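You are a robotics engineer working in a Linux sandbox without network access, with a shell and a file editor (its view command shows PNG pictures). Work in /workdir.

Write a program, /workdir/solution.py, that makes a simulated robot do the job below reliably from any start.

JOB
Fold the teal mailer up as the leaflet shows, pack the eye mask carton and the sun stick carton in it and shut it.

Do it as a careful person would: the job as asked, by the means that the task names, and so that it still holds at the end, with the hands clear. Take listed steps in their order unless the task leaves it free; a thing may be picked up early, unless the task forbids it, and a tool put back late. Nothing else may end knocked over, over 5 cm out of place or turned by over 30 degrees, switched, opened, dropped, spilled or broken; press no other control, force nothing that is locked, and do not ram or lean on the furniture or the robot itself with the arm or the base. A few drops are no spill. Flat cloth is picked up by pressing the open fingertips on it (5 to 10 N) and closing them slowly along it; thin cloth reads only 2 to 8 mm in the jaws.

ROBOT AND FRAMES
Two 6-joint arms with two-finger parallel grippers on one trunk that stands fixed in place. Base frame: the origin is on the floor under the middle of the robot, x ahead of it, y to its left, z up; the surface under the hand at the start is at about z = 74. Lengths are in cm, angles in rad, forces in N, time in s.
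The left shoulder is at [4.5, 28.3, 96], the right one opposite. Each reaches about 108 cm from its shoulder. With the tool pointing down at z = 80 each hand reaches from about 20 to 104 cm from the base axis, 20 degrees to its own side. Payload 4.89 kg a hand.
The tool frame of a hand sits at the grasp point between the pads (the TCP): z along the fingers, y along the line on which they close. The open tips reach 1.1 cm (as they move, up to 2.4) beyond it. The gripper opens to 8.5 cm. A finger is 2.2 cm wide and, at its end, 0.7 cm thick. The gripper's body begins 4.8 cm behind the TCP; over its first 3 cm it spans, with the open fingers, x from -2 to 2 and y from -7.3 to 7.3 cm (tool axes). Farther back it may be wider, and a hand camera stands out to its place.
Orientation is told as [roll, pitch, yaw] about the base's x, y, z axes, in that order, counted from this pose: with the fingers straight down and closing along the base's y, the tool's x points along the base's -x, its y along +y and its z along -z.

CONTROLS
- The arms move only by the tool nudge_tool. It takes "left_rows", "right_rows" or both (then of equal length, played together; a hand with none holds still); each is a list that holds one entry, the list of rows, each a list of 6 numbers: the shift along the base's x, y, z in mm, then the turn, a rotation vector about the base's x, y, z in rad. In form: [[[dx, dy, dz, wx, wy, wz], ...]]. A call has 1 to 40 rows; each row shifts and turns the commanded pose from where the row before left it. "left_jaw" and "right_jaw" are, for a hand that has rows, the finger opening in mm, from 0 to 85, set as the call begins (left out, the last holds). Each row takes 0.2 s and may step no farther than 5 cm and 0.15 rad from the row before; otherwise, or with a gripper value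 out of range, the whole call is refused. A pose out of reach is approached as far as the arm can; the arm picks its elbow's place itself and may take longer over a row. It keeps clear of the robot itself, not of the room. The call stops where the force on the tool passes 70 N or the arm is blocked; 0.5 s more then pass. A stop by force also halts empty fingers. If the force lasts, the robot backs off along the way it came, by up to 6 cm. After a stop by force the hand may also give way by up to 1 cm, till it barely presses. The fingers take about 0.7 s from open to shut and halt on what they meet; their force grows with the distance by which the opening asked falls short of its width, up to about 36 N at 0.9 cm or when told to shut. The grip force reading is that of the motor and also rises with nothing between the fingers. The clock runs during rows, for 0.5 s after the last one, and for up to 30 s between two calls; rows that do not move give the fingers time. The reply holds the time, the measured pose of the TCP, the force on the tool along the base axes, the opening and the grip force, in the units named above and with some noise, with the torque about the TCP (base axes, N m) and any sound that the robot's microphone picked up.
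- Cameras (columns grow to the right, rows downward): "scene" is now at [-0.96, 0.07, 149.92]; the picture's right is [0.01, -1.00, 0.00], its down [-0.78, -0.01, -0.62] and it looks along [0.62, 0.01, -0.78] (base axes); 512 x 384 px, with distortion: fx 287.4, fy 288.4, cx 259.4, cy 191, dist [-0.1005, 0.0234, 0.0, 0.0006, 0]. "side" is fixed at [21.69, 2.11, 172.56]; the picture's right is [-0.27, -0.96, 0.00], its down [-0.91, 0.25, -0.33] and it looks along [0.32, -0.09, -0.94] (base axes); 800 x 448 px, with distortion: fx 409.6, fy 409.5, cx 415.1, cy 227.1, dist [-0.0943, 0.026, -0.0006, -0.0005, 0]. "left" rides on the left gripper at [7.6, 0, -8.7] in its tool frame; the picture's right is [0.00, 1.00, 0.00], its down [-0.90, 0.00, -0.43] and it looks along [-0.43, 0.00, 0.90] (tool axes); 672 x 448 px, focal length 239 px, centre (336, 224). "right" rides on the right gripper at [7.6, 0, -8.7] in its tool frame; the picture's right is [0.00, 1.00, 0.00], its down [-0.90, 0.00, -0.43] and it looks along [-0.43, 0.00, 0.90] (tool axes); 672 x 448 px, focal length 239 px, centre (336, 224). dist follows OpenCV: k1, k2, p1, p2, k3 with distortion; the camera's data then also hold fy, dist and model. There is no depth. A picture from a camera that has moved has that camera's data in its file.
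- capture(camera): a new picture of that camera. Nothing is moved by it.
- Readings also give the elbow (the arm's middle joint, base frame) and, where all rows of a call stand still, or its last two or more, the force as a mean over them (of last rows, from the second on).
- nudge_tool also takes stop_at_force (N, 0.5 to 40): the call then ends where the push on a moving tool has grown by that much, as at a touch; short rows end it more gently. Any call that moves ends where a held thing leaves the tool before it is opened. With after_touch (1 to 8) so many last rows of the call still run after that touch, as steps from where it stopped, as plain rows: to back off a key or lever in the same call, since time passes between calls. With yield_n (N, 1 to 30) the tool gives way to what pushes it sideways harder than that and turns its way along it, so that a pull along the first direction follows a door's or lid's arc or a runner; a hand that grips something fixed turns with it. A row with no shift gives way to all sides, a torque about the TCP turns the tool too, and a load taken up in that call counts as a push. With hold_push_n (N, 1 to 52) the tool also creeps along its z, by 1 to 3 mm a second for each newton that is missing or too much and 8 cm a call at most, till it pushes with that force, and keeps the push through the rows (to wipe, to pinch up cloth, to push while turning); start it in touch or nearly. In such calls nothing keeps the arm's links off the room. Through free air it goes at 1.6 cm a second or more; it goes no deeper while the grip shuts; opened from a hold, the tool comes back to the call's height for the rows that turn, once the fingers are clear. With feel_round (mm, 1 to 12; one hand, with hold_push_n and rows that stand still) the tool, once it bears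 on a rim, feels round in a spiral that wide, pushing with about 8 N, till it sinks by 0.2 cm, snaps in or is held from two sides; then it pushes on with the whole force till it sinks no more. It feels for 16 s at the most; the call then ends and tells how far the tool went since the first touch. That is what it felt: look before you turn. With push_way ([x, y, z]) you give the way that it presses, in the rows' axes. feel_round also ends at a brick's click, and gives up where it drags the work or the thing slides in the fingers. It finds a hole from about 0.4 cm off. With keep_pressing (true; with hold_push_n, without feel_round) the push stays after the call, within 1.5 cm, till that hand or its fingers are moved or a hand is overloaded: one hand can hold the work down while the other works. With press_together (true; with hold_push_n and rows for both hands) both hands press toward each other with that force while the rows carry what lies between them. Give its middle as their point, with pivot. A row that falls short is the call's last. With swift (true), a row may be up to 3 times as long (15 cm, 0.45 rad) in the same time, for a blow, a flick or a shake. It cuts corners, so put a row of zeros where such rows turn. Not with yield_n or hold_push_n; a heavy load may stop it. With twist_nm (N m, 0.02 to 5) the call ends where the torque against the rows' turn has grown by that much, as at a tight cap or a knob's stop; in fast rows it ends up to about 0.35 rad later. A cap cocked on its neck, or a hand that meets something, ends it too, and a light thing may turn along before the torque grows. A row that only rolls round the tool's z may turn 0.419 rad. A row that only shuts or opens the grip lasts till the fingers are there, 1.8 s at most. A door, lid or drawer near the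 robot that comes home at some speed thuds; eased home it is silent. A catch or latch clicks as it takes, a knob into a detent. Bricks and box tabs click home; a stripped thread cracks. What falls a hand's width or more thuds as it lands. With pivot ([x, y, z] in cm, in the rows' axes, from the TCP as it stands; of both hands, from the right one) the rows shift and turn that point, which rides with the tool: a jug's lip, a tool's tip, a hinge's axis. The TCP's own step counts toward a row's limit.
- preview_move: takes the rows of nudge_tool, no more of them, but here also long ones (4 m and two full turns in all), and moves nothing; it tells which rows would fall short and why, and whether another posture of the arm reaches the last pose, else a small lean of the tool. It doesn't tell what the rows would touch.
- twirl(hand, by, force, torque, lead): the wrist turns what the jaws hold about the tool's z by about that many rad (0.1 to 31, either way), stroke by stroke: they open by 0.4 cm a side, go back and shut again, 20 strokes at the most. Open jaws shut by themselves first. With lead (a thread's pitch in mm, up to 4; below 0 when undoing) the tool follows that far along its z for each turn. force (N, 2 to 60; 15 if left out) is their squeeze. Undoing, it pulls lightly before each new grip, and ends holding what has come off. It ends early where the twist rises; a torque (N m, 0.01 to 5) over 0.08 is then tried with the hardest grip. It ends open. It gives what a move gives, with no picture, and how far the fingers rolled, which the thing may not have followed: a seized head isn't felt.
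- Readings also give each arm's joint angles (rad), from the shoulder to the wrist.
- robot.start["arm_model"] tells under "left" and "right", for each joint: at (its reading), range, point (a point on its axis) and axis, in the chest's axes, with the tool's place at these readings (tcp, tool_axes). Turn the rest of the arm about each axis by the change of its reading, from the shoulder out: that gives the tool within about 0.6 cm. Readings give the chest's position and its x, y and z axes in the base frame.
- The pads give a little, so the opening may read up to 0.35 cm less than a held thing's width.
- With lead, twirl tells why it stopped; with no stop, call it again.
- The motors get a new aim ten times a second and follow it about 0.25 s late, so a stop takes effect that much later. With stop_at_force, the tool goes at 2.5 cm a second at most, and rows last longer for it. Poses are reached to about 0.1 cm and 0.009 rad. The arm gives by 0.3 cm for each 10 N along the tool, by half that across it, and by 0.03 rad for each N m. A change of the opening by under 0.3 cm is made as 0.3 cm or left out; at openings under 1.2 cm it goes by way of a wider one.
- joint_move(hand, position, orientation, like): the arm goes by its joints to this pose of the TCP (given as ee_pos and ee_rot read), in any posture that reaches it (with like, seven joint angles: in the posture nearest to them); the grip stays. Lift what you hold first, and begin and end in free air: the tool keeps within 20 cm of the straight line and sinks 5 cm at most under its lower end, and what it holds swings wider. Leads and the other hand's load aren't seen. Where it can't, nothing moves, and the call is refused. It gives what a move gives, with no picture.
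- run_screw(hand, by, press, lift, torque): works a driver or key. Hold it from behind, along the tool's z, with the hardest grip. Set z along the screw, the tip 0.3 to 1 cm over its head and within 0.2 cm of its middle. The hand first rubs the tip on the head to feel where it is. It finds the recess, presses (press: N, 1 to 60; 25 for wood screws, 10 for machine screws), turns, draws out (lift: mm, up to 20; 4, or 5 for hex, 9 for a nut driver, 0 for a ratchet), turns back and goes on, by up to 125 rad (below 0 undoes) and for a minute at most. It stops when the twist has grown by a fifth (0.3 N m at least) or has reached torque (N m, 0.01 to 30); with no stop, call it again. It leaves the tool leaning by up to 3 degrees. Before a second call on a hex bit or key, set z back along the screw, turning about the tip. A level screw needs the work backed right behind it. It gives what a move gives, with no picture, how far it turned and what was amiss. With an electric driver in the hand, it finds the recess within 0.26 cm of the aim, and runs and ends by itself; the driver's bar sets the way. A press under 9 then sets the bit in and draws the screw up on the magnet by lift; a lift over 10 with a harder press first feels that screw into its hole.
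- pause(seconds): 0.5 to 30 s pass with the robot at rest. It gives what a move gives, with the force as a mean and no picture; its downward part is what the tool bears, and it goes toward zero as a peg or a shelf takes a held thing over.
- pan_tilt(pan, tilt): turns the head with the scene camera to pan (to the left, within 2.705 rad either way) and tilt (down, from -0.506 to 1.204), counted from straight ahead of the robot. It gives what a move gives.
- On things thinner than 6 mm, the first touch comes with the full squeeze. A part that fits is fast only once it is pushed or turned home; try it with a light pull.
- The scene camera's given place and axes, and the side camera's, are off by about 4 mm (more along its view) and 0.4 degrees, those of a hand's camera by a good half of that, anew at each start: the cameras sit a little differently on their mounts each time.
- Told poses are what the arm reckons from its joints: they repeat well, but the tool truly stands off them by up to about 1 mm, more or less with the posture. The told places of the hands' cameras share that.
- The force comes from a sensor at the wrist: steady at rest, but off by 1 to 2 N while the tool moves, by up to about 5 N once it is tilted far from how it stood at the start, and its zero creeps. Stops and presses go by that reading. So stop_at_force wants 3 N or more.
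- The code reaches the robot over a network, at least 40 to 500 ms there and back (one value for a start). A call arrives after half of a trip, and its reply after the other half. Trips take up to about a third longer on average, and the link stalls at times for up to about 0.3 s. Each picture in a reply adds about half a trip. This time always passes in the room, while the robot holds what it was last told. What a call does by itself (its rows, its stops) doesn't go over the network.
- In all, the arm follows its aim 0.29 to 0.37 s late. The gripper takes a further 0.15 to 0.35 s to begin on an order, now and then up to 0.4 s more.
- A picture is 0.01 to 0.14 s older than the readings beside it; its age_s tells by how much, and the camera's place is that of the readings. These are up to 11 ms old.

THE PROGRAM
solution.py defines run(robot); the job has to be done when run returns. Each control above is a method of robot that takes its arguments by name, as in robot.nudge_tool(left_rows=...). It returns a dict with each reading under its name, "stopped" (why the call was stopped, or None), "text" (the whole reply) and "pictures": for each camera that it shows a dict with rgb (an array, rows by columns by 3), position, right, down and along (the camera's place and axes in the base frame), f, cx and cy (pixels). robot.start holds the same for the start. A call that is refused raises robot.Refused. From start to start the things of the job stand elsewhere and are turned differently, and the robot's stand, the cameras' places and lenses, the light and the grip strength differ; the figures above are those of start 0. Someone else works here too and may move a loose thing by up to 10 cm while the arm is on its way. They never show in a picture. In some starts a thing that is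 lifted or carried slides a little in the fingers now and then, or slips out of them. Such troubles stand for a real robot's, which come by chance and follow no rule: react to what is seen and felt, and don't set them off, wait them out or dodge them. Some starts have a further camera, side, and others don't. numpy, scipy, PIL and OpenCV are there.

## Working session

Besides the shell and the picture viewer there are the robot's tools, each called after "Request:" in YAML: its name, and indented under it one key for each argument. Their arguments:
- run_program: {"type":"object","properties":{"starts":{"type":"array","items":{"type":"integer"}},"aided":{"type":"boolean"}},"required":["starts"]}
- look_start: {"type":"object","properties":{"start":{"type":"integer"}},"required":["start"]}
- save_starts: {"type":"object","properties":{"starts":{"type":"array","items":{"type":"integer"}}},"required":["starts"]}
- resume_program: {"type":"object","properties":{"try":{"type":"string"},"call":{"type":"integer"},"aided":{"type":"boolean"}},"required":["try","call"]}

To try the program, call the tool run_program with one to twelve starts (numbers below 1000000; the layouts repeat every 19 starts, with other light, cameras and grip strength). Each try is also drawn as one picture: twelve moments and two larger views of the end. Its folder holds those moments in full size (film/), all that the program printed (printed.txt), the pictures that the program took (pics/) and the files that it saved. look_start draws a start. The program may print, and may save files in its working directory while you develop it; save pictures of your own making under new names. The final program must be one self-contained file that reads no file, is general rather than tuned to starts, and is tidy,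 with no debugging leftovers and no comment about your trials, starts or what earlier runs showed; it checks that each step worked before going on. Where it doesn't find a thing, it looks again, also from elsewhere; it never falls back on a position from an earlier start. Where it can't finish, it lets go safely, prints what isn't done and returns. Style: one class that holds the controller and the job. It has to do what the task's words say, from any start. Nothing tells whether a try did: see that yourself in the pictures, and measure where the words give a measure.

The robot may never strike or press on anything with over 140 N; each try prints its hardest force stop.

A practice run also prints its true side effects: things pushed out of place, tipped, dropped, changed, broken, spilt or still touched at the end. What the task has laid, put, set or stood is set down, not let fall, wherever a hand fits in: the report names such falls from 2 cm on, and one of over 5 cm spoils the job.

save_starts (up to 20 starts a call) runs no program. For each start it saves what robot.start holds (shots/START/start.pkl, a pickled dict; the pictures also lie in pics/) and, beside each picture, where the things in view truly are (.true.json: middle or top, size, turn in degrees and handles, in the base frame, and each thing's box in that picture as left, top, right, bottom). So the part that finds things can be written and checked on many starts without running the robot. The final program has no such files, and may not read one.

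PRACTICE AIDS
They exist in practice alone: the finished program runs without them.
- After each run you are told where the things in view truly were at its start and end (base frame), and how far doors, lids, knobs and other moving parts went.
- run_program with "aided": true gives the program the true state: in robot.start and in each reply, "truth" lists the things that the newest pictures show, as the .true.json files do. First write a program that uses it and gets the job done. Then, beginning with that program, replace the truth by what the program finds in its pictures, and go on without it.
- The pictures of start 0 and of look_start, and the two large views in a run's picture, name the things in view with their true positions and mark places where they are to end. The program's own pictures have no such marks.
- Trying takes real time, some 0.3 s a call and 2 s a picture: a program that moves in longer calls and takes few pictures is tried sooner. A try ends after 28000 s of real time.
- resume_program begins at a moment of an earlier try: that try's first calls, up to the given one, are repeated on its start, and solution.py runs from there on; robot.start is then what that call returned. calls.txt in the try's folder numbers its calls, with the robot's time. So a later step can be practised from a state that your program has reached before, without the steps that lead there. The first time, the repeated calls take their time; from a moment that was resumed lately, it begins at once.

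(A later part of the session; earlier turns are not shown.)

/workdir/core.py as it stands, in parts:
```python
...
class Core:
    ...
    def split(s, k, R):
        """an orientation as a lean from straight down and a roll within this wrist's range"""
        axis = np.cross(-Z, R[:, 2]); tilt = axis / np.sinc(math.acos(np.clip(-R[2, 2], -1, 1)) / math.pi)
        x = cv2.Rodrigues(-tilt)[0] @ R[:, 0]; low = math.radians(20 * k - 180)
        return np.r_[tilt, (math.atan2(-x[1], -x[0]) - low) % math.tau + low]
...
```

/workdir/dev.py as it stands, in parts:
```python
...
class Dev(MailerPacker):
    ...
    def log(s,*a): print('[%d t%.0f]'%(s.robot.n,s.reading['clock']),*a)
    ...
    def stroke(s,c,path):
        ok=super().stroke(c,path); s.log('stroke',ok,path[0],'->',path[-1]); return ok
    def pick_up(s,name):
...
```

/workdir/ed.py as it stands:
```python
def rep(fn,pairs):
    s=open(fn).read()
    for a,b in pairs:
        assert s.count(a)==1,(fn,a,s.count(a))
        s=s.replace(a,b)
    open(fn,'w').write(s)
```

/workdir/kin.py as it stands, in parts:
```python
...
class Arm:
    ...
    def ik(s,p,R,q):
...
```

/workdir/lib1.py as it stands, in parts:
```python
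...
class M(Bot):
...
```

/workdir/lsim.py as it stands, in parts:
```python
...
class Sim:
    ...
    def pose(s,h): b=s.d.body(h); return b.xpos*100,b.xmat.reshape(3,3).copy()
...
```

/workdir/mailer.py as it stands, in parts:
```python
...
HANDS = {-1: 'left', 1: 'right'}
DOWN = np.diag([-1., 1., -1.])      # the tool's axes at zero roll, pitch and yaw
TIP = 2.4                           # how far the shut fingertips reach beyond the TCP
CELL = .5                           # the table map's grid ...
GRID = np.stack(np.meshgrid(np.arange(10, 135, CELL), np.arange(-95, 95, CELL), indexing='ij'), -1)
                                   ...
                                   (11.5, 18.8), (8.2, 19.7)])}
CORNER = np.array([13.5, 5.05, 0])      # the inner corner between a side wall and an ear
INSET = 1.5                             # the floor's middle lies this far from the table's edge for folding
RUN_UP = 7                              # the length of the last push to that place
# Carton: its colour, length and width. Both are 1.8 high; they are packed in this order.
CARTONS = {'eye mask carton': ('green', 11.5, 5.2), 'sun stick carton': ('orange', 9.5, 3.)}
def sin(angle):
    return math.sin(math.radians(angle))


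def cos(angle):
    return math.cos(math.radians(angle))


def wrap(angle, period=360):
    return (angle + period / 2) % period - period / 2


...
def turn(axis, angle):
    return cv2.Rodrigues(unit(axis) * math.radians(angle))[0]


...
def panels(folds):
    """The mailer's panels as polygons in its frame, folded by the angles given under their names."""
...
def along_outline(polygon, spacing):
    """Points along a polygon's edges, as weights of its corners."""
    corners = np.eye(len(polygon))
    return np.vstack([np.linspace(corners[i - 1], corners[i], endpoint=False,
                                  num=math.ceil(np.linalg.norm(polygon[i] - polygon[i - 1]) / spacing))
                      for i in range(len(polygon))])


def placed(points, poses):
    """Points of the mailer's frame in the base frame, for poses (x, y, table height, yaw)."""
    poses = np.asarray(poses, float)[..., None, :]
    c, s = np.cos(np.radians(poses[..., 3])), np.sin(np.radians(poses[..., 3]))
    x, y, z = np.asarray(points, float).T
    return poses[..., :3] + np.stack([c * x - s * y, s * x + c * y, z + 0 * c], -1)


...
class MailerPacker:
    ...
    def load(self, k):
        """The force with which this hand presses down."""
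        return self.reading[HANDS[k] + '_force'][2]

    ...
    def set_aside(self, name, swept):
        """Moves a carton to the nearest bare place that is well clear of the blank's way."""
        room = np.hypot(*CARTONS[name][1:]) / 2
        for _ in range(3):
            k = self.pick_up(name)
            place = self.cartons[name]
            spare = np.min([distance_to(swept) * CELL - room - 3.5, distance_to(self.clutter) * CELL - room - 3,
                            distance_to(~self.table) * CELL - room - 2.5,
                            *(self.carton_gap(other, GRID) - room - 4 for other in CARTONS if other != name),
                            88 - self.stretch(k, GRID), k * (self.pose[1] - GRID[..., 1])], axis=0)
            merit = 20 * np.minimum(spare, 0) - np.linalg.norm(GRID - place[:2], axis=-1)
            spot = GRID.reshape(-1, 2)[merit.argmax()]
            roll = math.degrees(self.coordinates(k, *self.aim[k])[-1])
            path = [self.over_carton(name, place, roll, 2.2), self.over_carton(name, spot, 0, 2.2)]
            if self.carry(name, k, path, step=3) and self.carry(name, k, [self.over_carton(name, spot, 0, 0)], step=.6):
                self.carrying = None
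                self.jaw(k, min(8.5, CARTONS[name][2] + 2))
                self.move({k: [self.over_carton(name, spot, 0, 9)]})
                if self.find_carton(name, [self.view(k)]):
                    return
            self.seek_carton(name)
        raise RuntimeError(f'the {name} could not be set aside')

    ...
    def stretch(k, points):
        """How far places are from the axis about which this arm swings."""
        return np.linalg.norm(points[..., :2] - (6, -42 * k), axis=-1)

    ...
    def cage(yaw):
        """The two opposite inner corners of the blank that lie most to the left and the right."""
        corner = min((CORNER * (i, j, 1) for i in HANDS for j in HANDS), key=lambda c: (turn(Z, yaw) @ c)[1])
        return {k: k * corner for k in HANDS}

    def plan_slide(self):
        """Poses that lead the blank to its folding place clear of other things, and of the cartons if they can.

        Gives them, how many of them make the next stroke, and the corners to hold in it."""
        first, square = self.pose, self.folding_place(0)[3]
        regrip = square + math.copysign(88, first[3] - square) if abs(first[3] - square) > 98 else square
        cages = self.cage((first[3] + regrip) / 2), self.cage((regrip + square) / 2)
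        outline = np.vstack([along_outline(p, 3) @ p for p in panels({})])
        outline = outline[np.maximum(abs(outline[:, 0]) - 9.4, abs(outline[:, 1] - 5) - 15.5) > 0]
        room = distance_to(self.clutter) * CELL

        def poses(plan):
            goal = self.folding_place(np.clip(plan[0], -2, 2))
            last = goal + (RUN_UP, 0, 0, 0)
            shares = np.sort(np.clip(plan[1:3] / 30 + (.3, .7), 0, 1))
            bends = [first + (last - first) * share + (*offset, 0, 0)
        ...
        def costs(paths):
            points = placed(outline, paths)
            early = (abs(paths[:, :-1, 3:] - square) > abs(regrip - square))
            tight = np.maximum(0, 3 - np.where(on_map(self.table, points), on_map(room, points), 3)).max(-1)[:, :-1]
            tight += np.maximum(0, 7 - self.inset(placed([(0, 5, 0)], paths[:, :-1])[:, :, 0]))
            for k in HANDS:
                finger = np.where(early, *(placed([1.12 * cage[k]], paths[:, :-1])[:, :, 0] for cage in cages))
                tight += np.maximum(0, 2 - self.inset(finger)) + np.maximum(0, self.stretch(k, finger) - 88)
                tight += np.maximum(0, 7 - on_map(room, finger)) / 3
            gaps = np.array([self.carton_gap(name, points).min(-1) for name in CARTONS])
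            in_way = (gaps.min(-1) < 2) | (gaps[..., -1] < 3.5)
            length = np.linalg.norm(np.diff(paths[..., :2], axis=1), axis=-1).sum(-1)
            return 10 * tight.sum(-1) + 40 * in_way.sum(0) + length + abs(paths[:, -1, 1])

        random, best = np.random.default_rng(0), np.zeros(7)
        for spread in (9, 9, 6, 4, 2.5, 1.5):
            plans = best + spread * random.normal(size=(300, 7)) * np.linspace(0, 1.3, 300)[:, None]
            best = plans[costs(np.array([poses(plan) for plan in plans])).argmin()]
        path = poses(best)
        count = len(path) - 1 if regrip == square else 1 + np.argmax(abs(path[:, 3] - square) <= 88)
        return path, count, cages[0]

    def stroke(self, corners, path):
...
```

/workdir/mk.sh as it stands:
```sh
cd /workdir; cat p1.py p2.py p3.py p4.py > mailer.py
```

```bash
cd /workdir; export OMP_NUM_THREADS=1 OPENBLAS_NUM_THREADS=1; cat l/r21/log.txt | cut -c1-200; (timeout 560 python lrand.py 24 51 > l/ra.txt 2>&1 &) ; timeout 560 python lrand.py 52 79 > l/rb.txt 2>&1; sleep 10; cat l/ra.txt l/rb.txt | grep -v "stops 0 | [0-9]*s$"; cat l/ra.txt l/rb.txt | grep -c OK
```

```text
[4 t2] edge True 57.83 0.01
[4 t2] locate 1 mis 0.00 (89.0 -18.6 74.00 73.3) err 0.07 -0.14 -0.0 
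[10 t10] offset eye mask carton 0.0 [ 0.55 -0.    1.95]
[10 t10] picked eye mask carton -1 [72.09 16.6  94.31] w 5.19
[15 t17] aside eye mask carton [ 74.36  28.24 180.  ]
[18 t20] locate 1 mis 0.00 (89.2 -18.5 74.00 73.0) err 0.27 -0.00 -0.3 
[24 t34] stroke True [ 89.02 -18.6   74.    73.29] -> [72.97 -9.86 74.   -8.36]
[28 t37] locate 1 mis 0.00 (73.0 -10.1 73.99 -6.4) err 0.15 -0.24 0.0 
[31 t41] locate 1 mis 0.00 (73.0 -9.8 73.99 -6.7) err 0.19 0.03 -0.3 
[37 t56] stroke True [ 72.95 -10.08  73.99  -6.4 ] -> [ 66.33  -1.62  73.99 -90.01]
[41 t59] locate 1 mis 0.00 (67.1 -1.9 73.99 -87.1) err 0.12 -0.23 -0.0 
[44 t60] locate 1 mis 0.00 (67.1 -1.9 73.99 -87.2) err 0.11 -0.20 -0.1 
[49 t68] stroke True [ 67.08  -1.92  73.99 -87.11] -> [ 59.33  -1.92  73.99 -90.01]
[53 t70] calibrate True [-0.16  0.03  0.  ] [-0.08 -0.11  0.  ] pose [ 59.56  -1.91  73.99 -90.02] [ 0.01 -0.24 -0.01 -0.02]
[53 t70] edge True 57.89 -0.10
[53 t70] == 0 put the blank at the table's edge Fmax 5 5
##   |  | !left reach 0.00 !left joint2 -1.50 !left table -9.09
The mailer is folded, packed and shut.
25 e53 b42 (26 -13 36) OK strokes 3 0 aside 0 stops 0 | !left reach 0.00 !left joint2 -0.14 22s
32 e58 b37 (23 -8 7) OK strokes 2 0 aside 0 stops 0 | !right reach 0.00 !right joint2 0.03 19s
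33 e58 b42 (25 -8 38) OK strokes 3 0 aside 0 stops 0 | !left reach 0.00 !left joint2 -0.03 !right reach 0.00 22s
39 e58 b32 (31 -9 60) OK strokes 3 0 aside 1 stops 0 | !left reach 0.00 !left joint2 -1.41 !left table -7.75 29s
40 e53 b27 (32 -22 76) OK strokes 3 0 aside 0 stops 0 | !left reach 0.00 !left joint2 -1.84 !left table -13.68 22s
41 e58 b32 (27 -2 138) OK strokes 3 0 aside 0 stops 0 | !right reach 0.00 !right joint2 -0.02 !left reach 0.00 !left joint2 -0.14 23s
45 e53 b27 (31 -12 79) OK strokes 3 0 aside 1 stops 0 | !left joint2 0.07 !left reach 0.00 25s
48 e53 b42 (22 11 159) OK strokes 3 0 aside 1 stops 0 | !right reach 0.00 !right joint2 -0.13 25s
55 e53 b32 (25 -26 30) OK strokes 3 0 aside 0 stops 0 | !left reach 0.00 !left joint2 0.05 19s
59 e58 b32 (25 -11 86) OK strokes 3 0 aside 0 stops 0 | !left reach 0.00 !left joint2 -0.01 23s
66 e58 b32 (30 0 119) OK strokes 3 0 aside 0 stops 0 | !left reach 0.00 !left joint2 -1.87 !left table -13.83 26s
67 e58 b37 (24 3 -178) OK strokes 2 0 aside 0 stops 0 | !left reach 0.00 !left joint2 -0.19 19s
79 e58 b32 (22 -2 168) OK strokes 3 0 aside 0 stops 0 | !right reach 0.00 !right joint2 -0.17 !left reach 0.00 !left joint2 -0.02 23s
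54
```

```bash
cd /workdir; cat > c23.py <<'E'
import numpy as np, pickle, math
from mailer import *
from kin import Arm
st=pickle.load(open('shots/0/start.pkl','rb')); arm={k:Arm(st['arm_model'][h]) for k,h in HANDS.items()}
for hgt in (0,5,20):
  o=[]
  for az in (-40,-20,0):
    q=arm[-1].q0.copy()
    for r in np.arange(60,110,.5):
        p=np.array([6+r*cos(az),42+r*sin(az),76.4+hgt]); q,ok=arm[-1].ik(p,DOWN,q)
        if not ok: break
    o.append(r)
  print(hgt,o)
D=np.array([-145,-47,46,23,-82,-57,36,-20,-106,-18,-32,30,-101,-2,-4,-5,64,-14,-41])
R=np.random.default_rng(0); M=MailerPacker; res=[]
for i in range(6000):
    edge=R.choice([38,43,48,53,58],p=[.21,.21,.26,.26,.06]); tc=R.choice([27,32,37,42])-38.6
    d=wrap((R.choice(D)+R.normal()*20)*R.choice([1,1,1,-1])); yaw=d-90; mid=np.array([edge+R.uniform(17,29),tc+R.uniform(-13,6)])
    c=mid-7.35*np.array([-sin(yaw),cos(yaw)]); pose=[*c,74,yaw]
    regrip=-90+math.copysign(88,d) if abs(d)>98 else -90
    f=lambda cage:max(M.stretch(k,placed([cage[k]+np.sign(cage[k])*(2.2,2.2,0)],pose))[0] for k in HANDS)
    alls=[{k:k*CORNER*(i,j,1) for k in HANDS} for i in HANDS for j in HANDS]
    res.append((f(M.cage((yaw+regrip)/2)),f(M.cage(yaw)),min(map(f,alls)),abs(d)))
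res=np.array(res)
for lim in (88,90,92,94,96): print(lim,(res[:,:3]>lim).mean(0).round(3))
print(np.percentile(res[res[:,0]>92,3],[5,25,50,75,95]))
E
python c23.py
```

```text
0 [np.float64(93.0), np.float64(93.0), np.float64(93.0)]
5 [np.float64(92.5), np.float64(92.5), np.float64(92.5)]
20 [np.float64(89.0), np.float64(89.0), np.float64(89.0)]
88 [0.08 0.08 0.07]
90 [0.06 0.06 0.04]
92 [0.04 0.04 0.03]
94 [0.03 0.03 0.01]
96 [0.02 0.02 0.01]
[ 76.1   89.82  99.2  108.53 133.02]
```

```bash
cd /workdir; cat > c23.py <<'E'
import numpy as np, pickle, math, json, glob
from mailer import *
W=np.array([7.8,19.7,0]); M=MailerPacker
def ev(pose):
    yaw=pose[3]; d=wrap(yaw+90); regrip=-90+math.copysign(88,d) if abs(d)>98 else -90
    f=lambda cage:max(M.stretch(k,placed([cage[k]+np.sign(cage[k])*(2.2,2.2,0)],pose))[0] for k in HANDS)
    alls=[{k:b*(i,1,1),-k:CORNER*(-i,-1,1)} for k in HANDS for i in HANDS for b in (CORNER,W)]
    def sep(c,y): v=turn(Z,y)@(c[-1]-c[1]); return math.degrees(math.asin(v[1]/np.linalg.norm(v)))
    out=[f(M.cage(-90+(d+regrip+90)/2))]
    for lim in (-90,0,15):
        out.append(min(f(c) for c in alls if sep(c,yaw-math.copysign(20,d))>lim))
    c=min(alls,key=f); return out+[abs(d),sep(c,yaw),sep(c,yaw-math.copysign(40,d)),max(abs(c[k][1]) for k in HANDS)>10]
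D=np.array([-145,-47,46,23,-82,-57,36,-20,-106,-18,-32,30,-101,-2,-4,-5,64,-14,-41])
R=np.random.default_rng(0); res=[]
for i in range(5000):
    edge=R.choice([38,43,48,53,58],p=[.21,.21,.26,.26,.06]); tc=R.choice([27,32,37,42])-38.6
    d=wrap((R.choice(D)+R.normal()*20)*R.choice([1,1,1,-1])); yaw=d-90; mid=np.array([edge+R.uniform(17,29),tc+R.uniform(-13,6)])
    c=mid-7.35*np.array([-sin(yaw),cos(yaw)]); res.append(ev([*c,74,yaw]))
res=np.array(res,float); np.set_printoptions(precision=3,suppress=True)
for lim in (88,90,92,94,96): print(lim,(res[:,:4]>lim).mean(0))
b=res[res[:,0]>92]; print(np.percentile(b[:,4:],[0,5,25,50,75,95],axis=0))
for i in range(19):
    T={}
    for f in glob.glob(f'shots/{i}/pics/*.true.json'):
        for t in json.load(open(f))['things']: T[t['name']]=t
    m=T['teal mailer']; print(i,'%.1f'%ev([*m['centre'][:2],74,m['yaw']])[0],end='; ')
E
python c23.py
```

```text
88 [0.082 0.021 0.021 0.023]
90 [0.058 0.01  0.01  0.011]
92 [0.039 0.003 0.003 0.004]
94 [0.025 0.001 0.001 0.001]
96 [0.016 0.    0.    0.   ]
[[  1.375   4.774 -10.998   0.   ]
 [ 75.193  31.296  -2.361   0.   ]
 [ 90.566  48.469  12.553   1.   ]
 [ 99.865  57.963  21.404   1.   ]
 [108.897  67.559  33.242   1.   ]
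 [136.898  84.878  67.04    1.   ]]
0 70.9; 1 74.7; 2 63.3; 3 66.2; 4 78.2; 5 81.5; 6 63.0; 7 69.3; 8 74.7; 9 73.3; 10 62.4; 11 61.0; 12 84.4; 13 59.6; 14 65.2; 15 70.5; 16 79.3; 17 70.1; 18 70.7; 
```

```bash
cd /workdir; grep -n "CORNER\b" p?.py | cut -c1-160; python - <<'E'
from ed import rep
rep('p1.py',[("""CORNER = np.array([13.5, 5.05, 0])      # the inner corner between a side wall and an ear
""","""CORNER = np.array([13.5, 5.05, 0])      # the inner corner between a side wall and an ear
WING_CORNER = np.array([8.2, 19.7, 0])  # and that between a wing and the lid
""")])
rep('p3.py',[("""        return {k: k * corner for k in HANDS}
""","""        return {k: k * corner for k in HANDS}

    def cage_stretch(self, cage):
        return max(self.stretch(k, placed([1.12 * corner], self.pose))[0] for k, corner in cage.items())

    def nearest_cage(self):
        \"\"\"The two opposite inner corners of the blank that the arms reach best.\"\"\"
        return min(({k: corner * (i, 1, 1), -k: CORNER * (-i, -1, 1)}
                    for corner in (CORNER, WING_CORNER) for i in HANDS for k in HANDS), key=self.cage_stretch)
"""),
("""        regrip = square + math.copysign(88, first[3] - square) if abs(first[3] - square) > 98 else square
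        cages = self.cage((first[3] + regrip) / 2), self.cage((regrip + square) / 2)
""","""        skew = first[3] - square
        rest = math.copysign(88, skew) if abs(skew) > 98 else 0     # the turn that is left for a later stroke
        corners = self.cage(square + (skew + rest) / 2)
        if self.cage_stretch(corners) > REACH:
            rest, corners = skew - np.clip(skew, -40, 40), self.nearest_cage()
        cages = corners, self.cage(square + rest / 2)
"""),
("early = (abs(paths[:, :-1, 3:] - square) > abs(regrip - square))","early = abs(paths[:, :-1, 3:] - square) > abs(rest)"),
("self.stretch(k, finger) - 88)","self.stretch(k, finger) - REACH)"),
("88 - self.stretch(k, GRID)","REACH - self.stretch(k, GRID)"),
("""        count = len(path) - 1 if regrip == square else 1 + np.argmax(abs(path[:, 3] - square) <= 88)
        return path, count, cages[0]
""","""        return path, 1 + np.argmax(abs(path[:, 3] - square) <= abs(rest)) if rest else len(path) - 1, corners
""")])
rep('p1.py',[("CELL = .5 ","REACH = 88                          # how far from its swing axis an upright hand works with ease\nCELL = .5 ")])
E
sh mk.sh; diff mailer.py old/050/mailer.py
cat > lr.sh <<'E'
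export OMP_NUM_THREADS=1 OPENBLAS_NUM_THREADS=1
for s in "$@"; do echo $s; done | xargs -P2 -I{} python lrand.py {} {} ${LAST:-1}
E
sh lr.sh 21 25 32 33 39 40 41 45 48 55 59 66 67 79
```

```text
p1.py:41:CORNER = np.array([13.5, 5.05, 0])      # the inner corner between a side wall and an ear
p3.py:123:        corner = min((CORNER * (i, j, 1) for i in HANDS for j in HANDS), key=lambda c: (turn(Z, yaw) @ c)[1])
p3.py:208:            lag = (tips[-1] + tips[1]) / 2 - (0, CORNER[1] + bulge(tool, Y), 0)
p3.py:229:                path, count, corners = np.linspace(self.pose, goal, 12), 12, {k: CORNER * (k, 1, 1) for k in HANDS}
22d21
< REACH = 88                          # how far from its swing axis an upright hand works with ease
43d41
< WING_CORNER = np.array([8.2, 19.7, 0])  # and that between a wing and the lid
544c542
<                             REACH - self.stretch(k, GRID), k * (self.pose[1] - GRID[..., 1])], axis=0)
---
>                             88 - self.stretch(k, GRID), k * (self.pose[1] - GRID[..., 1])], axis=0)
599,606d596
<     def cage_stretch(self, cage):
<         return max(self.stretch(k, placed([1.12 * corner], self.pose))[0] for k, corner in cage.items())
< 
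<     def nearest_cage(self):
<         """The two opposite inner corners of the blank that the arms reach best."""
<         return min(({k: corner * (i, 1, 1), -k: CORNER * (-i, -1, 1)}
<                     for corner in (CORNER, WING_CORNER) for i in HANDS for k in HANDS), key=self.cage_stretch)
< 
612,617c602,603
<         skew = first[3] - square
<         rest = math.copysign(88, skew) if abs(skew) > 98 else 0     # the turn that is left for a later stroke
<         corners = self.cage(square + (skew + rest) / 2)
<         if self.cage_stretch(corners) > REACH:
<             rest, corners = skew - np.clip(skew, -40, 40), self.nearest_cage()
<         cages = corners, self.cage(square + rest / 2)
---
>         regrip = square + math.copysign(88, first[3] - square) if abs(first[3] - square) > 98 else square
>         cages = self.cage((first[3] + regrip) / 2), self.cage((regrip + square) / 2)
633c619
<             early = abs(paths[:, :-1, 3:] - square) > abs(rest)
---
>             early = (abs(paths[:, :-1, 3:] - square) > abs(regrip - square))
638c624
<                 tight += np.maximum(0, 2 - self.inset(finger)) + np.maximum(0, self.stretch(k, finger) - REACH)
---
>                 tight += np.maximum(0, 2 - self.inset(finger)) + np.maximum(0, self.stretch(k, finger) - 88)
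650c636,637
<         return path, 1 + np.argmax(abs(path[:, 3] - square) <= abs(rest)) if rest else len(path) - 1, corners
---
>         count = len(path) - 1 if regrip == square else 1 + np.argmax(abs(path[:, 3] - square) <= 88)
>         return path, count, cages[0]
25 e53 b42 (26 -13 36) OK strokes 3 0 aside 0 stops 0 | 23s
21 e58 b27 (31 -18 73) OK strokes 4 0 aside 2 stops 0 | !left joint2 -0.01 !left reach 0.00 34s
32 e58 b37 (23 -8 7) OK strokes 3 0 aside 1 stops 0 | !left joint2 0.10 25s
33 e58 b42 (25 -8 38) OK strokes 4 0 aside 0 stops 0 | !left reach 0.00 31s
39 e58 b32 (31 -9 60) OK strokes 4 0 aside 2 stops 0 | !left reach 0.00 !left joint2 -1.72 !left table -12.18 38s
40 e53 b27 (32 -22 76) OK strokes 4 0 aside 0 stops 0 | !left joint2 -0.02 !left reach 0.00 30s
41 e58 b32 (27 -2 138) OK strokes 4 0 aside 1 stops 0 | !arms -1.23 34s
45 e53 b27 (31 -12 79) OK strokes 3 0 aside 1 stops 0 | !left joint2 0.07 !left reach 0.00 29s
48 e53 b42 (22 11 159) OK strokes 3 0 aside 1 stops 0 | 24s
55 e53 b32 (25 -26 30) OK strokes 3 0 aside 0 stops 0 | 24s
59 e58 b32 (25 -11 86) OK strokes 3 0 aside 0 stops 0 | !left reach 0.00 !left joint2 -0.01 25s
66 e58 b32 (30 0 119) OK strokes 5 0 aside 0 stops 0 | !right joint2 0.09 !right reach 0.00 35s
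67 e58 b37 (24 3 -178) OK strokes 4 0 aside 1 stops 0 | !right reach 0.00 !right joint2 0.00 !arms 0.92 35s
79 e58 b32 (22 -2 168) OK strokes 4 0 aside 0 stops 0 | 27s
```

```bash
cd /workdir; python - <<'E'
from ed import rep
rep('dev.py',[("        ok=super().stroke(c,path); s.log('stroke',ok,path[0],'->',path[-1]); return ok",
"        cs=s.cage_stretch(c); ok=super().stroke(c,path); s.log('stroke',ok,path[0],'->',path[-1],c[-1][:2],c[1][:2],'str %.0f'%cs,' '.join('!%s %.1f'%kv for kv in s.raw.warn.items()) if type(s.raw).__name__=='Sim' else ''); return ok")])
E
sh lr.sh 41 67 39 66 33 59 >/dev/null; for s in 41 67 39 66 33 59; do echo "- $s"; grep "stroke\|aside" l/r$s/log.txt | cut -c1-200; done
```

```text
- 41
[12 t15] stroke True [  85.23   -1.41   74.   -221.93] -> [  73.72    1.86   74.   -171.98] [13.5  -5.05] [-8.2 19.7] str 77 
[27 t32] aside sun stick carton [ 92.4  -56.64 180.  ]
[35 t48] stroke True [  73.6     1.64   73.99 -175.21] -> [  72.63  -19.9    73.99 -135.08] [13.5  -5.05] [-8.2 19.7] str 82 !arms 0.4
[47 t66] stroke True [  72.89  -19.26   73.98 -136.  ] -> [ 66.14   0.    73.98 -90.03] [-13.5   -5.05] [13.5   5.05] str 87 !arms -1.2
[59 t77] stroke True [ 66.87   0.15  73.99 -93.27] -> [ 59.14   0.15  73.99 -90.03] [-13.5    5.05] [13.5   5.05] str 73 !arms -1.2
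- 67
[15 t14] aside sun stick carton [ 92.98 -51.76 180.  ]
[23 t30] stroke True [  81.61    2.98   74.   -178.17] -> [  74.7   -16.34   74.   -138.05] [13.5  -5.05] [-8.2 19.7] str 89 !right reach 0.0 !right joint2 0.0 !arms 0.9
[35 t47] stroke True [  74.75  -16.61   73.99 -141.38] -> [  66.59   -0.7    73.99 -100.15] [-13.5   -5.05] [13.5   5.05] str 89 !right reach 0.0 !right joint2 0.0 !arms 0.9
[47 t64] stroke True [  67.37   -0.7    73.99 -103.67] -> [ 66.22   0.    73.99 -89.99] [-13.5   -5.05] [13.5   5.05] str 68 !right reach 0.0 !right joint2 0.0 !arms 0.9
[59 t76] stroke True [ 67.01   0.12  73.99 -93.51] -> [ 59.22   0.12  73.99 -89.99] [-13.5    5.05] [13.5   5.05] str 73 !right reach 0.0 !right joint2 0.0 !arms 0.9
- 39
[15 t20] aside eye mask carton [ 72.92  28.49 180.  ]
[26 t31] aside sun stick carton [ 76.95 -46.6  180.  ]
[34 t47] stroke True [89.23 -8.92 74.   60.28] -> [ 75.54 -21.51  74.    12.84] [ 8.2 19.7] [-13.5   -5.05] str 82 
[46 t62] stroke True [ 74.82 -21.77  73.99  16.03] -> [ 73.64  -7.45  73.99 -24.16] [ 8.2 19.7] [-13.5   -5.05] str 82 !left reach 0.0 !left joint2 -1.1 !left table -2.0
[58 t81] stroke True [ 73.77  -8.45  73.99 -23.2 ] -> [ 66.     0.    73.99 -89.88] [-13.5    5.05] [13.5  -5.05] str 83 !left reach 0.0 !left joint2 -1.6 !left table -11.0
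[70 t93] stroke True [ 65.6   -0.52  73.99 -86.68] -> [ 59.    -0.52  73.99 -89.88] [-13.5    5.05] [13.5   5.05] str 71 !left reach 0.0 !left joint2 -1.7 !left table -12.2
- 66
[12 t15] stroke True [  88.12    0.4    74.   -241.1 ] -> [  73.8    -2.52   74.   -189.  ] [13.5  -5.05] [-8.2 19.7] str 84 
[24 t26] stroke True [  73.62   -2.64   73.99 -192.16] -> [  73.32   -2.46   73.99 -175.13] [13.5  -5.05] [-13.5    5.05] str 87 
[36 t39] stroke True [  73.24   -2.34   73.99 -177.14] -> [  74.9    -7.9    73.99 -136.87] [13.5  -5.05] [-8.2 19.7] str 80 !right joint2 0.1 !right reach 0.0
[48 t57] stroke True [  75.02   -8.24   73.99 -140.25] -> [ 66.28   0.    73.99 -90.  ] [-13.5   -5.05] [13.5   5.05] str 85 !right joint2 0.1 !right reach 0.0
[60 t69] stroke True [ 67.22   0.01  73.99 -93.51] -> [ 59.28   0.01  73.99 -90.  ] [-13.5    5.05] [13.5   5.05] str 73 !right joint2 0.1 !right reach 0.0
- 33
[12 t15] stroke True [83.16 -7.87 74.   37.88] -> [74.6  -6.01 74.   -5.88] [ 8.2 19.7] [-13.5   -5.05] str 76 
[24 t30] stroke True [75.57 -5.92 73.99 -3.45] -> [ 74.87   3.37  73.99 -46.71] [ 8.2 19.7] [-13.5   -5.05] str 84 !left reach 0.0
[36 t48] stroke True [ 75.1    3.78  73.99 -43.53] -> [ 66.38   0.    73.99 -89.97] [-13.5    5.05] [13.5  -5.05] str 82 !left reach 0.0
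[48 t60] stroke True [ 67.4    0.14  73.99 -86.45] -> [ 59.38   0.14  73.99 -89.97] [-13.5    5.05] [13.5   5.05] str 73 !left reach 0.0
- 59
[12 t17] stroke True [ 83.36 -11.08  74.    85.82] -> [73.44 -6.12 74.   -2.1 ] [13.5   5.05] [-13.5   -5.05] str 83 !left reach 0.0 !left joint2 -0.0
[25 t39] stroke True [73.43 -6.36 73.99 -0.15] -> [ 66.33  -2.    73.99 -90.02] [-13.5    5.05] [13.5  -5.05] str 88 !left reach 0.0 !left joint2 -0.0
[37 t51] stroke True [ 67.33  -2.3   73.99 -87.13] -> [ 59.33  -2.3   73.99 -90.02] [-13.5    5.05] [13.5   5.05] str 72 !left reach 0.0 !left joint2 -0.0
```

```bash
cd /workdir; sed -i 's/np.clip(skew, -40, 40)/np.clip(skew, -25, 25)/' p3.py; sh mk.sh; sh lr.sh 21 25 32 33 39 40 41 45 48 55 59 66 67 79
```

```text
25 e53 b42 (26 -13 36) OK strokes 4 0 aside 0 stops 0 | 31s
21 e58 b27 (31 -18 73) OK strokes 5 0 aside 2 stops 0 | !left reach 0.00 !left joint2 -1.32 !left table -6.33 44s
32 e58 b37 (23 -8 7) OK strokes 3 0 aside 1 stops 0 | !left joint2 -1.73 !left reach 0.00 !left table -12.08 27s
33 e58 b42 (25 -8 38) OK strokes 4 0 aside 0 stops 0 | !left joint2 0.09 29s
40 e53 b27 (32 -22 76) OK strokes 4 0 aside 0 stops 0 | !left joint2 -0.00 !left reach 0.00 30s
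39 e58 b32 (31 -9 60) OK strokes 5 0 aside 2 stops 0 | !left reach 0.00 !left joint2 -1.73 !left table -12.23 46s
45 e53 b27 (31 -12 79) OK strokes 3 0 aside 1 stops 0 | !left joint2 0.07 !left reach 0.00 30s
41 e58 b32 (27 -2 138) OK strokes 5 0 aside 0 stops 0 | !right joint2 -0.10 !right reach 0.00 39s
48 e53 b42 (22 11 159) OK strokes 3 0 aside 1 stops 0 | 24s
55 e53 b32 (25 -26 30) OK strokes 3 0 aside 0 stops 0 | 25s
59 e58 b32 (25 -11 86) OK strokes 3 0 aside 0 stops 0 | !left reach 0.00 !left joint2 -0.01 26s
67 e58 b37 (24 3 -178) OK strokes 3 0 aside 0 stops 0 | !right reach 0.00 !right joint2 -0.03 23s
66 e58 b32 (30 0 119) FAIL Stopped: the blank could not be slid to the table's edge. Not done: pu strokes 2 7 aside 0 stops 0 | 61s
79 e58 b32 (22 -2 168) OK strokes 4 0 aside 0 stops 0 | !right joint2 0.04 !right reach 0.00 30s
```

```bash
cd /workdir; cat > c24.py <<'E'
"""kinematic check of the slide planner on far synthetic layouts: python c24.py FILE turn"""
import sys,math,numpy as np,types
src=open(sys.argv[1]).read()
for a in sys.argv[2:]: o,n=a.split('=>'); assert o in src,o; src=src.replace(o,n)
m=types.ModuleType('m'); exec(src,m.__dict__); globals().update({k:v for k,v in m.__dict__.items() if not k.startswith('__')})
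D=np.array([-145,-47,46,23,-82,-57,36,-20,-106,-18,-32,30,-101,-2,-4,-5,64,-14,-41]); R=np.random.default_rng(0); M=MailerPacker
out=np.vstack([along_outline(p,2)@p for p in panels({})]); n=0; tot=0; bad=[]; ns=[]
while n<50:
    edge=R.choice([38,43,48,53,58],p=[.21,.21,.26,.26,.06]); by=R.choice([27,32,37,42]); tc=by-38.6
    d=wrap((R.choice(D)+R.normal()*20)*R.choice([1,1,1,-1])); yaw=d-90; mid=np.array([edge+R.uniform(17,29),tc+R.uniform(-13,6)])
    c=mid-7.35*np.array([-sin(yaw),cos(yaw)]); pose=np.array([*c,74,yaw]); P=placed(out,pose)
    if P[:,0].max()>edge+46.5 or np.any((abs(P[:,0]-edge-34.5)<9)&(abs(P[:,1]-by)<12.5)): continue
    tot+=1; cg=M.cage(-90+(d+(math.copysign(88,d) if abs(d)>98 else 0))/2)
    if max(M.stretch(k,placed([1.12*cg[k]],pose))[0] for k in HANDS)<86: continue
    n+=1; b=M.__new__(M); b.pose=pose; b.edge=np.array([edge,0.]); b.folds={}; b.cartons={k:np.array([0,90.,0]) for k in CARTONS}
    b.table=(GRID[...,0]>edge)&(GRID[...,0]<edge+70)&(abs(GRID[...,1]-tc)<60)
    b.clutter=(abs(GRID[...,0]-edge-34.5)<9)&(abs(GRID[...,1]-by)<12.5)|b.table&(GRID[...,0]>edge+47)&(abs(GRID[...,1])<25)
    why=[]
    for i in range(8):
        path,count,cs=b.plan_slide(); path=path[:count]
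        F={k:placed([cs[k]+np.sign(cs[k])*(.95,.95,0)],path)[:,0] for k in HANDS}; F0={k:placed([cs[k]+np.sign(cs[k])*(2.1,2.1,0)],path[0]) for k in HANDS}
        st=max(max(M.stretch(k,F[k]).max(),M.stretch(k,F0[k]).max()) for k in HANDS); ins=min(F0[k][0,0]-edge for k in HANDS)
        v=F[-1]-F[1]; sep=v[:,1].min()
        if st>92.5: why.append('st%.0f'%st)
        if ins<-.3: why.append('in%.1f'%ins)
        if sep<-4: why.append('sep%.0f'%sep)
        b.pose=path[-1].copy()
        if abs(wrap(b.pose[3]+90))<1 and b.pose[0]<edge+10: break
    else: why.append('loop')
    ns.append(i+1)
    if why: bad.append('e%d %.0f %.0f d%.0f %s'%(edge,c[0]-edge,c[1],d,' '.join(why)))
print(sys.argv[1:],len(bad),'of',tot,'strokes %.1f'%np.mean(ns)); print('   '+'; '.join(bad))
E
export OMP_NUM_THREADS=1 OPENBLAS_NUM_THREADS=1; (python c24.py old/050/mailer.py > l/a.txt &) ; python c24.py mailer.py; python c24.py mailer.py '-25, 25=>-40, 40' ; cat l/a.txt
```

```text
['mailer.py'] 6 of 759 strokes 1.9
   e58 18 -17 d-57 sep-19; e58 28 0 d-146 in-0.9; e53 24 -16 d-55 st93 sep-19; e58 17 -18 d-52 sep-21; e58 26 -11 d-170 in-0.9; e58 18 -5 d79 st94
['mailer.py', '-25, 25=>-40, 40'] 8 of 759 strokes 1.9
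   e58 18 -17 d-57 sep-24; e53 23 -9 d-68 sep-9; e58 28 0 d-146 in-0.9; e53 21 -18 d-61 sep-14; e53 24 -16 d-55 st93 sep-25; e58 17 -18 d-52 sep-27; e58 19 -7 d-70 sep-8; e58 26 -11 d-170 st95 in-0.6
['old/050/mailer.py'] 4 of 759 strokes 1.3
   e48 24 -20 d110 st93; e58 22 -10 d-75 st96; e53 24 -29 d98 st105; e53 24 10 d-98 st96
```

```bash
cd /workdir; cp old/050/p?.py .; sh mk.sh; cmp mailer.py solution.py && echo "solution unchanged"; sed -i "s/cs=s.cage_stretch(c); ok=/cs=0; ok=/" dev.py
```

```text
solution unchanged
```

Request:
run_program:
  starts: [126,127,128,129,130,131,132,133,134,135,136,137]
  aided: false

```text
start 126: the program ran to its end; ended at 562 s after 264 calls; force stops 1, the hardest at 70 N; side effects: none; picture: runs/051_start126/film.png
truly, at the start (base frame, cm): teal mailer middle [71.8, -4.5, 74.1], turned 169.0 degrees; eye mask carton middle [63.0, 34.2, 74.9], turned 137.0 degrees; teal mailer inside top [71.7, -4.9, 74.3], turned 169.0 degrees; sun stick carton middle [81.1, -37.5, 74.9], turned -47.0 degrees; teal mailer tuck flap middle [67.6, -27.0, 74.1], turned to -0.0 degrees (shut 90.0, open 0.0); teal mailer lid middle [68.9, -19.8, 74.1], turned to -0.0 degrees (shut 90.0, open 0.0); pink rugby ball middle [87.5, 37.0, 79.6], turned 93.0 degrees; teal mailer right lid wing middle [58.8, -17.9, 74.1], turned to 0.0 degrees (shut 90.0, open 0.0); teal mailer left lid wing middle [79.1, -21.7, 74.1], turned to 0.0 degrees (shut 90.0, open 0.0); teal mailer back wall middle [70.4, -12.2, 74.1], turned to -0.0 degrees (shut 90.0, open 0.0); teal mailer right back ear middle [59.5, -10.0, 74.1], turned to 0.0 degrees (shut 90.0, open 0.0); teal mailer left back ear middle [81.3, -14.1, 74.1], turned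 to 0.0 degrees (shut 90.0, open 0.0); teal mailer right outer wall middle [59.7, -2.2, 74.1], turned to -0.0 degrees (shut 90.0, open 0.0); teal mailer left outer wall middle [83.9, -6.8, 74.1], turned to -0.0 degrees (shut 90.0, open 0.0); teal mailer right front ear middle [62.3, 5.1, 74.1], turned to -0.0 degrees (shut 90.0, open 0.0); teal mailer right wall top middle [56.5, -1.6, 74.1], turned to -0.0 degrees (shut 90.0, open 0.0)
truly, at the end (base frame, cm): teal mailer middle [61.9, -0.1, 74.1], turned -90.0 degrees; eye mask carton middle [61.5, -0.4, 75.2], turned 89.0 degrees; teal mailer inside top [62.3, -0.1, 74.3], turned -90.0 degrees; sun stick carton middle [61.6, 0.1, 77.0], turned -91.0 degrees; teal mailer left wall top middle [62.0, 9.0, 80.0], turned to 94.9 degrees (shut 90.0, open 0.0); teal mailer right wall top middle [61.8, -9.1, 80.1], turned to 87.9 degrees (shut 90.0, open 0.0); teal mailer left lid wing middle [62.1, 7.9, 77.7], turned to 96.7 degrees (shut 90.0, open 0.0); teal mailer left outer wall middle [62.0, 9.3, 77.1], turned to 89.6 degrees (shut 90.0, open 0.0); teal mailer left back ear middle [64.7, 8.9, 76.9], turned to 89.4 degrees (shut 90.0, open 0.0); teal mailer left inner wall middle [62.0, 8.6, 77.1], turned to 84.4 degrees (shut 90.0, open 0.0); teal mailer right back ear middle [64.5, -9.1, 76.9], turned to 89.4 degrees (shut 90.0, open 0.0); teal mailer left front ear middle [59.2, 9.0, 77.0], turned to 89.4 degrees (shut 90.0, open 0.0); teal mailer right lid wing middle [62.0, -8.0, 77.7], turned to 96.4 degrees (shut 90.0, open 0.0); teal mailer right outer wall middle [61.8, -9.4, 77.1], turned to 89.5 degrees (shut 90.0, open 0.0); teal mailer right inner wall middle [61.8, -8.7, 77.2], turned to 91.4 degrees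 (shut 90.0, open 0.0); teal mailer lid middle [61.9, -0.1, 79.8], turned to 91.5 degrees (shut 90.0, open 0.0)
truly, parts that move: teal mailer tuck flap turns from 90 (shut) to 0 (open) degrees: -0 at the start, -0 to 104.1 on the way, 88 at the end; teal mailer lid turns from 90 (shut) to 0 (open) degrees: -0 at the start, -34.7 to 91.5 on the way, 91.5 at the end; teal mailer right lid wing turns from 90 (shut) to 0 (open) degrees: 0 at the start, 0 to 163.2 on the way, 96.4 at the end; teal mailer left lid wing turns from 90 (shut) to 0 (open) degrees: 0 at the start, 0 to 163.7 on the way, 96.7 at the end; teal mailer back wall turns from 90 (shut) to 0 (open) degrees: -0 at the start, -1.2 to 139 on the way, 91.3 at the end; teal mailer right back ear turns from 90 (shut) to 0 (open) degrees: 0 at the start, -6.5 to 146.4 on the way, 89.4 at the end; teal mailer left back ear turns from 90 (shut) to 0 (open) degrees: 0 at the start, -6.5 to 146.3 on the way, 89.4 at the end; teal mailer right outer wall turns from 90 (shut) to 0 (open) degrees: -0 at the start, -0 to 90.3 on the way, 89.5 at the end
Looking again, as the robot stopped in row 5 (left hand): the force on the tool passed its limit at 70 N (the readings are from after the stop); the commanded pose is now the measured one.
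The mailer is folded, packed and shut.

start 127: the program ran to its end; ended at 602 s after 251 calls; force stops 0; side effects: none; picture: runs/051_start127/film.png
truly, at the start (base frame, cm): teal mailer middle [51.2, -19.4, 74.1], turned -92.0 degrees; eye mask carton middle [49.0, 17.3, 74.9], turned -15.0 degrees; teal mailer inside top [51.6, -19.4, 74.3], turned -92.0 degrees; sun stick carton middle [57.0, -57.5, 74.9], turned -48.0 degrees; teal mailer left inner wall middle [51.7, -0.6, 74.1], turned to -0.0 degrees (shut 90.0, open 0.0); teal mailer right inner wall middle [50.7, -38.2, 74.1], turned to -0.0 degrees (shut 90.0, open 0.0); teal mailer left wall top middle [51.6, -3.8, 74.1], turned to -0.0 degrees (shut 90.0, open 0.0); teal mailer left outer wall middle [51.5, -7.1, 74.1], turned to -0.0 degrees (shut 90.0, open 0.0); teal mailer left back ear middle [59.2, -8.5, 74.1], turned to 0.0 degrees (shut 90.0, open 0.0); teal mailer right wall top middle [50.8, -35.0, 74.1], turned to -0.0 degrees (shut 90.0, open 0.0); teal mailer right outer wall middle [50.9, -31.7, 74.1], turned to -0.0 degrees (shut 90.0, open 0.0); teal mailer left lid wing middle [67.0, -9.5, 74.1], turned to 0.0 degrees (shut 90.0, open 0.0); teal mailer left front ear middle [43.8, -8.1, 74.1], turned to -0.0 degrees (shut 90.0, open 0.0); teal mailer right back ear middle [58.6, -30.7, 74.1], turned to 0.0 degrees (shut 90.0, open 0.0); teal mailer right front ear middle [43.2, -30.3, 74.1], turned to -0.0 degrees (shut 90.0, open 0.0); teal mailer back wall middle [59.1, -19.6, 74.1], turned to -0.0 degrees (shut 90.0, open 0.0)
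truly, at the end (base frame, cm): teal mailer middle [47.6, -0.1, 74.1], turned -93.0 degrees; eye mask carton middle [47.3, 0.2, 75.2], turned -93.0 degrees; teal mailer inside top [48.0, -0.2, 74.3], turned -93.0 degrees; sun stick carton middle [47.6, 0.1, 77.0], turned -93.0 degrees; teal mailer left wall top middle [48.0, 8.9, 80.0], turned to 91.9 degrees (shut 90.0, open 0.0); teal mailer right wall top middle [47.1, -9.1, 80.1], turned to 87.9 degrees (shut 90.0, open 0.0); teal mailer left lid wing middle [48.1, 7.7, 77.7], turned to 98.2 degrees (shut 90.0, open 0.0); teal mailer left outer wall middle [48.0, 9.2, 77.1], turned to 89.5 degrees (shut 90.0, open 0.0); teal mailer left back ear middle [50.7, 8.7, 76.9], turned to 89.4 degrees (shut 90.0, open 0.0); teal mailer left inner wall middle [48.0, 8.5, 77.2], turned to 87.4 degrees (shut 90.0, open 0.0); teal mailer right back ear middle [49.8, -9.3, 76.9], turned to 89.4 degrees (shut 90.0, open 0.0); teal mailer left front ear middle [45.2, 9.0, 77.0], turned to 89.4 degrees (shut 90.0, open 0.0); teal mailer right lid wing middle [47.3, -8.1, 77.7], turned to 97.4 degrees (shut 90.0, open 0.0); teal mailer right outer wall middle [47.1, -9.5, 77.1], turned to 89.5 degrees (shut 90.0, open 0.0); teal mailer right inner wall middle [47.1, -8.8, 77.2], turned to 91.4 degrees (shut 90.0, open 0.0); teal mailer lid middle [47.6, -0.1, 79.8], turned to 91.5 degrees (shut 90.0, open 0.0)
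truly, parts that move: teal mailer left inner wall turns from 90 (shut) to 0 (open) degrees: -0 at the start, -0 to 108.3 on the way, 87.4 at the end; teal mailer right inner wall turns from 90 (shut) to 0 (open) degrees: -0 at the start, -0 to 108.2 on the way, 91.4 at the end; teal mailer left wall top turns from 90 (shut) to 0 (open) degrees: -0 at the start, -0.8 to 98.9 on the way, 91.9 at the end; teal mailer left outer wall turns from 90 (shut) to 0 (open) degrees: -0 at the start, -0 to 90.4 on the way, 89.5 at the end; teal mailer left back ear turns from 90 (shut) to 0 (open) degrees: 0 at the start, -8.7 to 145.3 on the way, 89.4 at the end; teal mailer right wall top turns from 90 (shut) to 0 (open) degrees: -0 at the start, -0 to 98.9 on the way, 87.9 at the end; teal mailer right outer wall turns from 90 (shut) to 0 (open) degrees: -0 at the start, -0 to 90.3 on the way, 89.5 at the end; teal mailer left lid wing turns from 90 (shut) to 0 (open) degrees: 0 at the start, 0 to 165.8 on the way, 98.2 at the end
The mailer is folded, packed and shut.

start 128: the program ran to its end; ended at 539 s after 240 calls; force stops 0; side effects: none; picture: runs/051_start128/film.png
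truly, at the start (base frame, cm): teal mailer middle [59.4, 0.8, 74.1], turned -94.0 degrees; eye mask carton middle [55.9, 38.1, 74.9], turned 100.0 degrees; teal mailer inside top [59.8, 0.7, 74.3], turned -94.0 degrees; sun stick carton middle [51.2, -26.7, 74.9], turned -87.0 degrees; teal mailer right inner wall middle [57.9, -18.0, 74.1], turned to -0.0 degrees (shut 90.0, open 0.0); teal mailer right wall top middle [58.2, -14.8, 74.1], turned to -0.0 degrees (shut 90.0, open 0.0); teal mailer right back ear middle [66.2, -10.9, 74.1], turned to 0.0 degrees (shut 90.0, open 0.0); teal mailer right outer wall middle [58.4, -11.5, 74.1], turned to -0.0 degrees (shut 90.0, open 0.0); teal mailer right lid wing middle [74.1, -10.7, 74.1], turned to 0.0 degrees (shut 90.0, open 0.0); teal mailer left inner wall middle [60.8, 19.5, 74.1], turned to -0.0 degrees (shut 90.0, open 0.0); teal mailer left wall top middle [60.5, 16.3, 74.1], turned to -0.0 degrees (shut 90.0, open 0.0); teal mailer right front ear middle [50.8, -9.7, 74.1], turned to -0.0 degrees (shut 90.0, open 0.0); teal mailer left outer wall middle [60.3, 13.0, 74.1], turned to -0.0 degrees (shut 90.0, open 0.0); teal mailer left front ear middle [52.5, 12.4, 74.1], turned to -0.0 degrees (shut 90.0, open 0.0); teal mailer left back ear middle [67.9, 11.3, 74.1], turned to 0.0 degrees (shut 90.0, open 0.0); teal mailer back wall middle [67.2, 0.2, 74.1], turned to -0.0 degrees (shut 90.0, open 0.0)
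truly, at the end (base frame, cm): teal mailer middle [52.4, -0.3, 74.1], turned -91.0 degrees; eye mask carton middle [51.9, -1.0, 75.2], turned 89.0 degrees; teal mailer inside top [52.8, -0.3, 74.3], turned -91.0 degrees; sun stick carton middle [52.3, -0.4, 77.0], turned -90.0 degrees; teal mailer left wall top middle [52.5, 8.7, 80.0], turned to 94.8 degrees (shut 90.0, open 0.0); teal mailer right wall top middle [52.3, -9.3, 80.1], turned to 87.5 degrees (shut 90.0, open 0.0); teal mailer left lid wing middle [52.6, 7.7, 77.7], turned to 96.0 degrees (shut 90.0, open 0.0); teal mailer left outer wall middle [52.5, 9.1, 77.1], turned to 89.6 degrees (shut 90.0, open 0.0); teal mailer left back ear middle [55.2, 8.7, 76.9], turned to 89.4 degrees (shut 90.0, open 0.0); teal mailer left inner wall middle [52.5, 8.4, 77.1], turned to 84.4 degrees (shut 90.0, open 0.0); teal mailer right back ear middle [55.0, -9.3, 76.9], turned to 89.4 degrees (shut 90.0, open 0.0); teal mailer left front ear middle [49.7, 8.8, 77.0], turned to 89.4 degrees (shut 90.0, open 0.0); teal mailer right lid wing middle [52.4, -8.2, 77.7], turned to 96.4 degrees (shut 90.0, open 0.0); teal mailer right outer wall middle [52.3, -9.6, 77.1], turned to 89.5 degrees (shut 90.0, open 0.0); teal mailer right inner wall middle [52.3, -8.9, 77.2], turned to 91.8 degrees (shut 90.0, open 0.0); teal mailer lid middle [52.4, -0.3, 79.8], turned to 91.5 degrees (shut 90.0, open 0.0)
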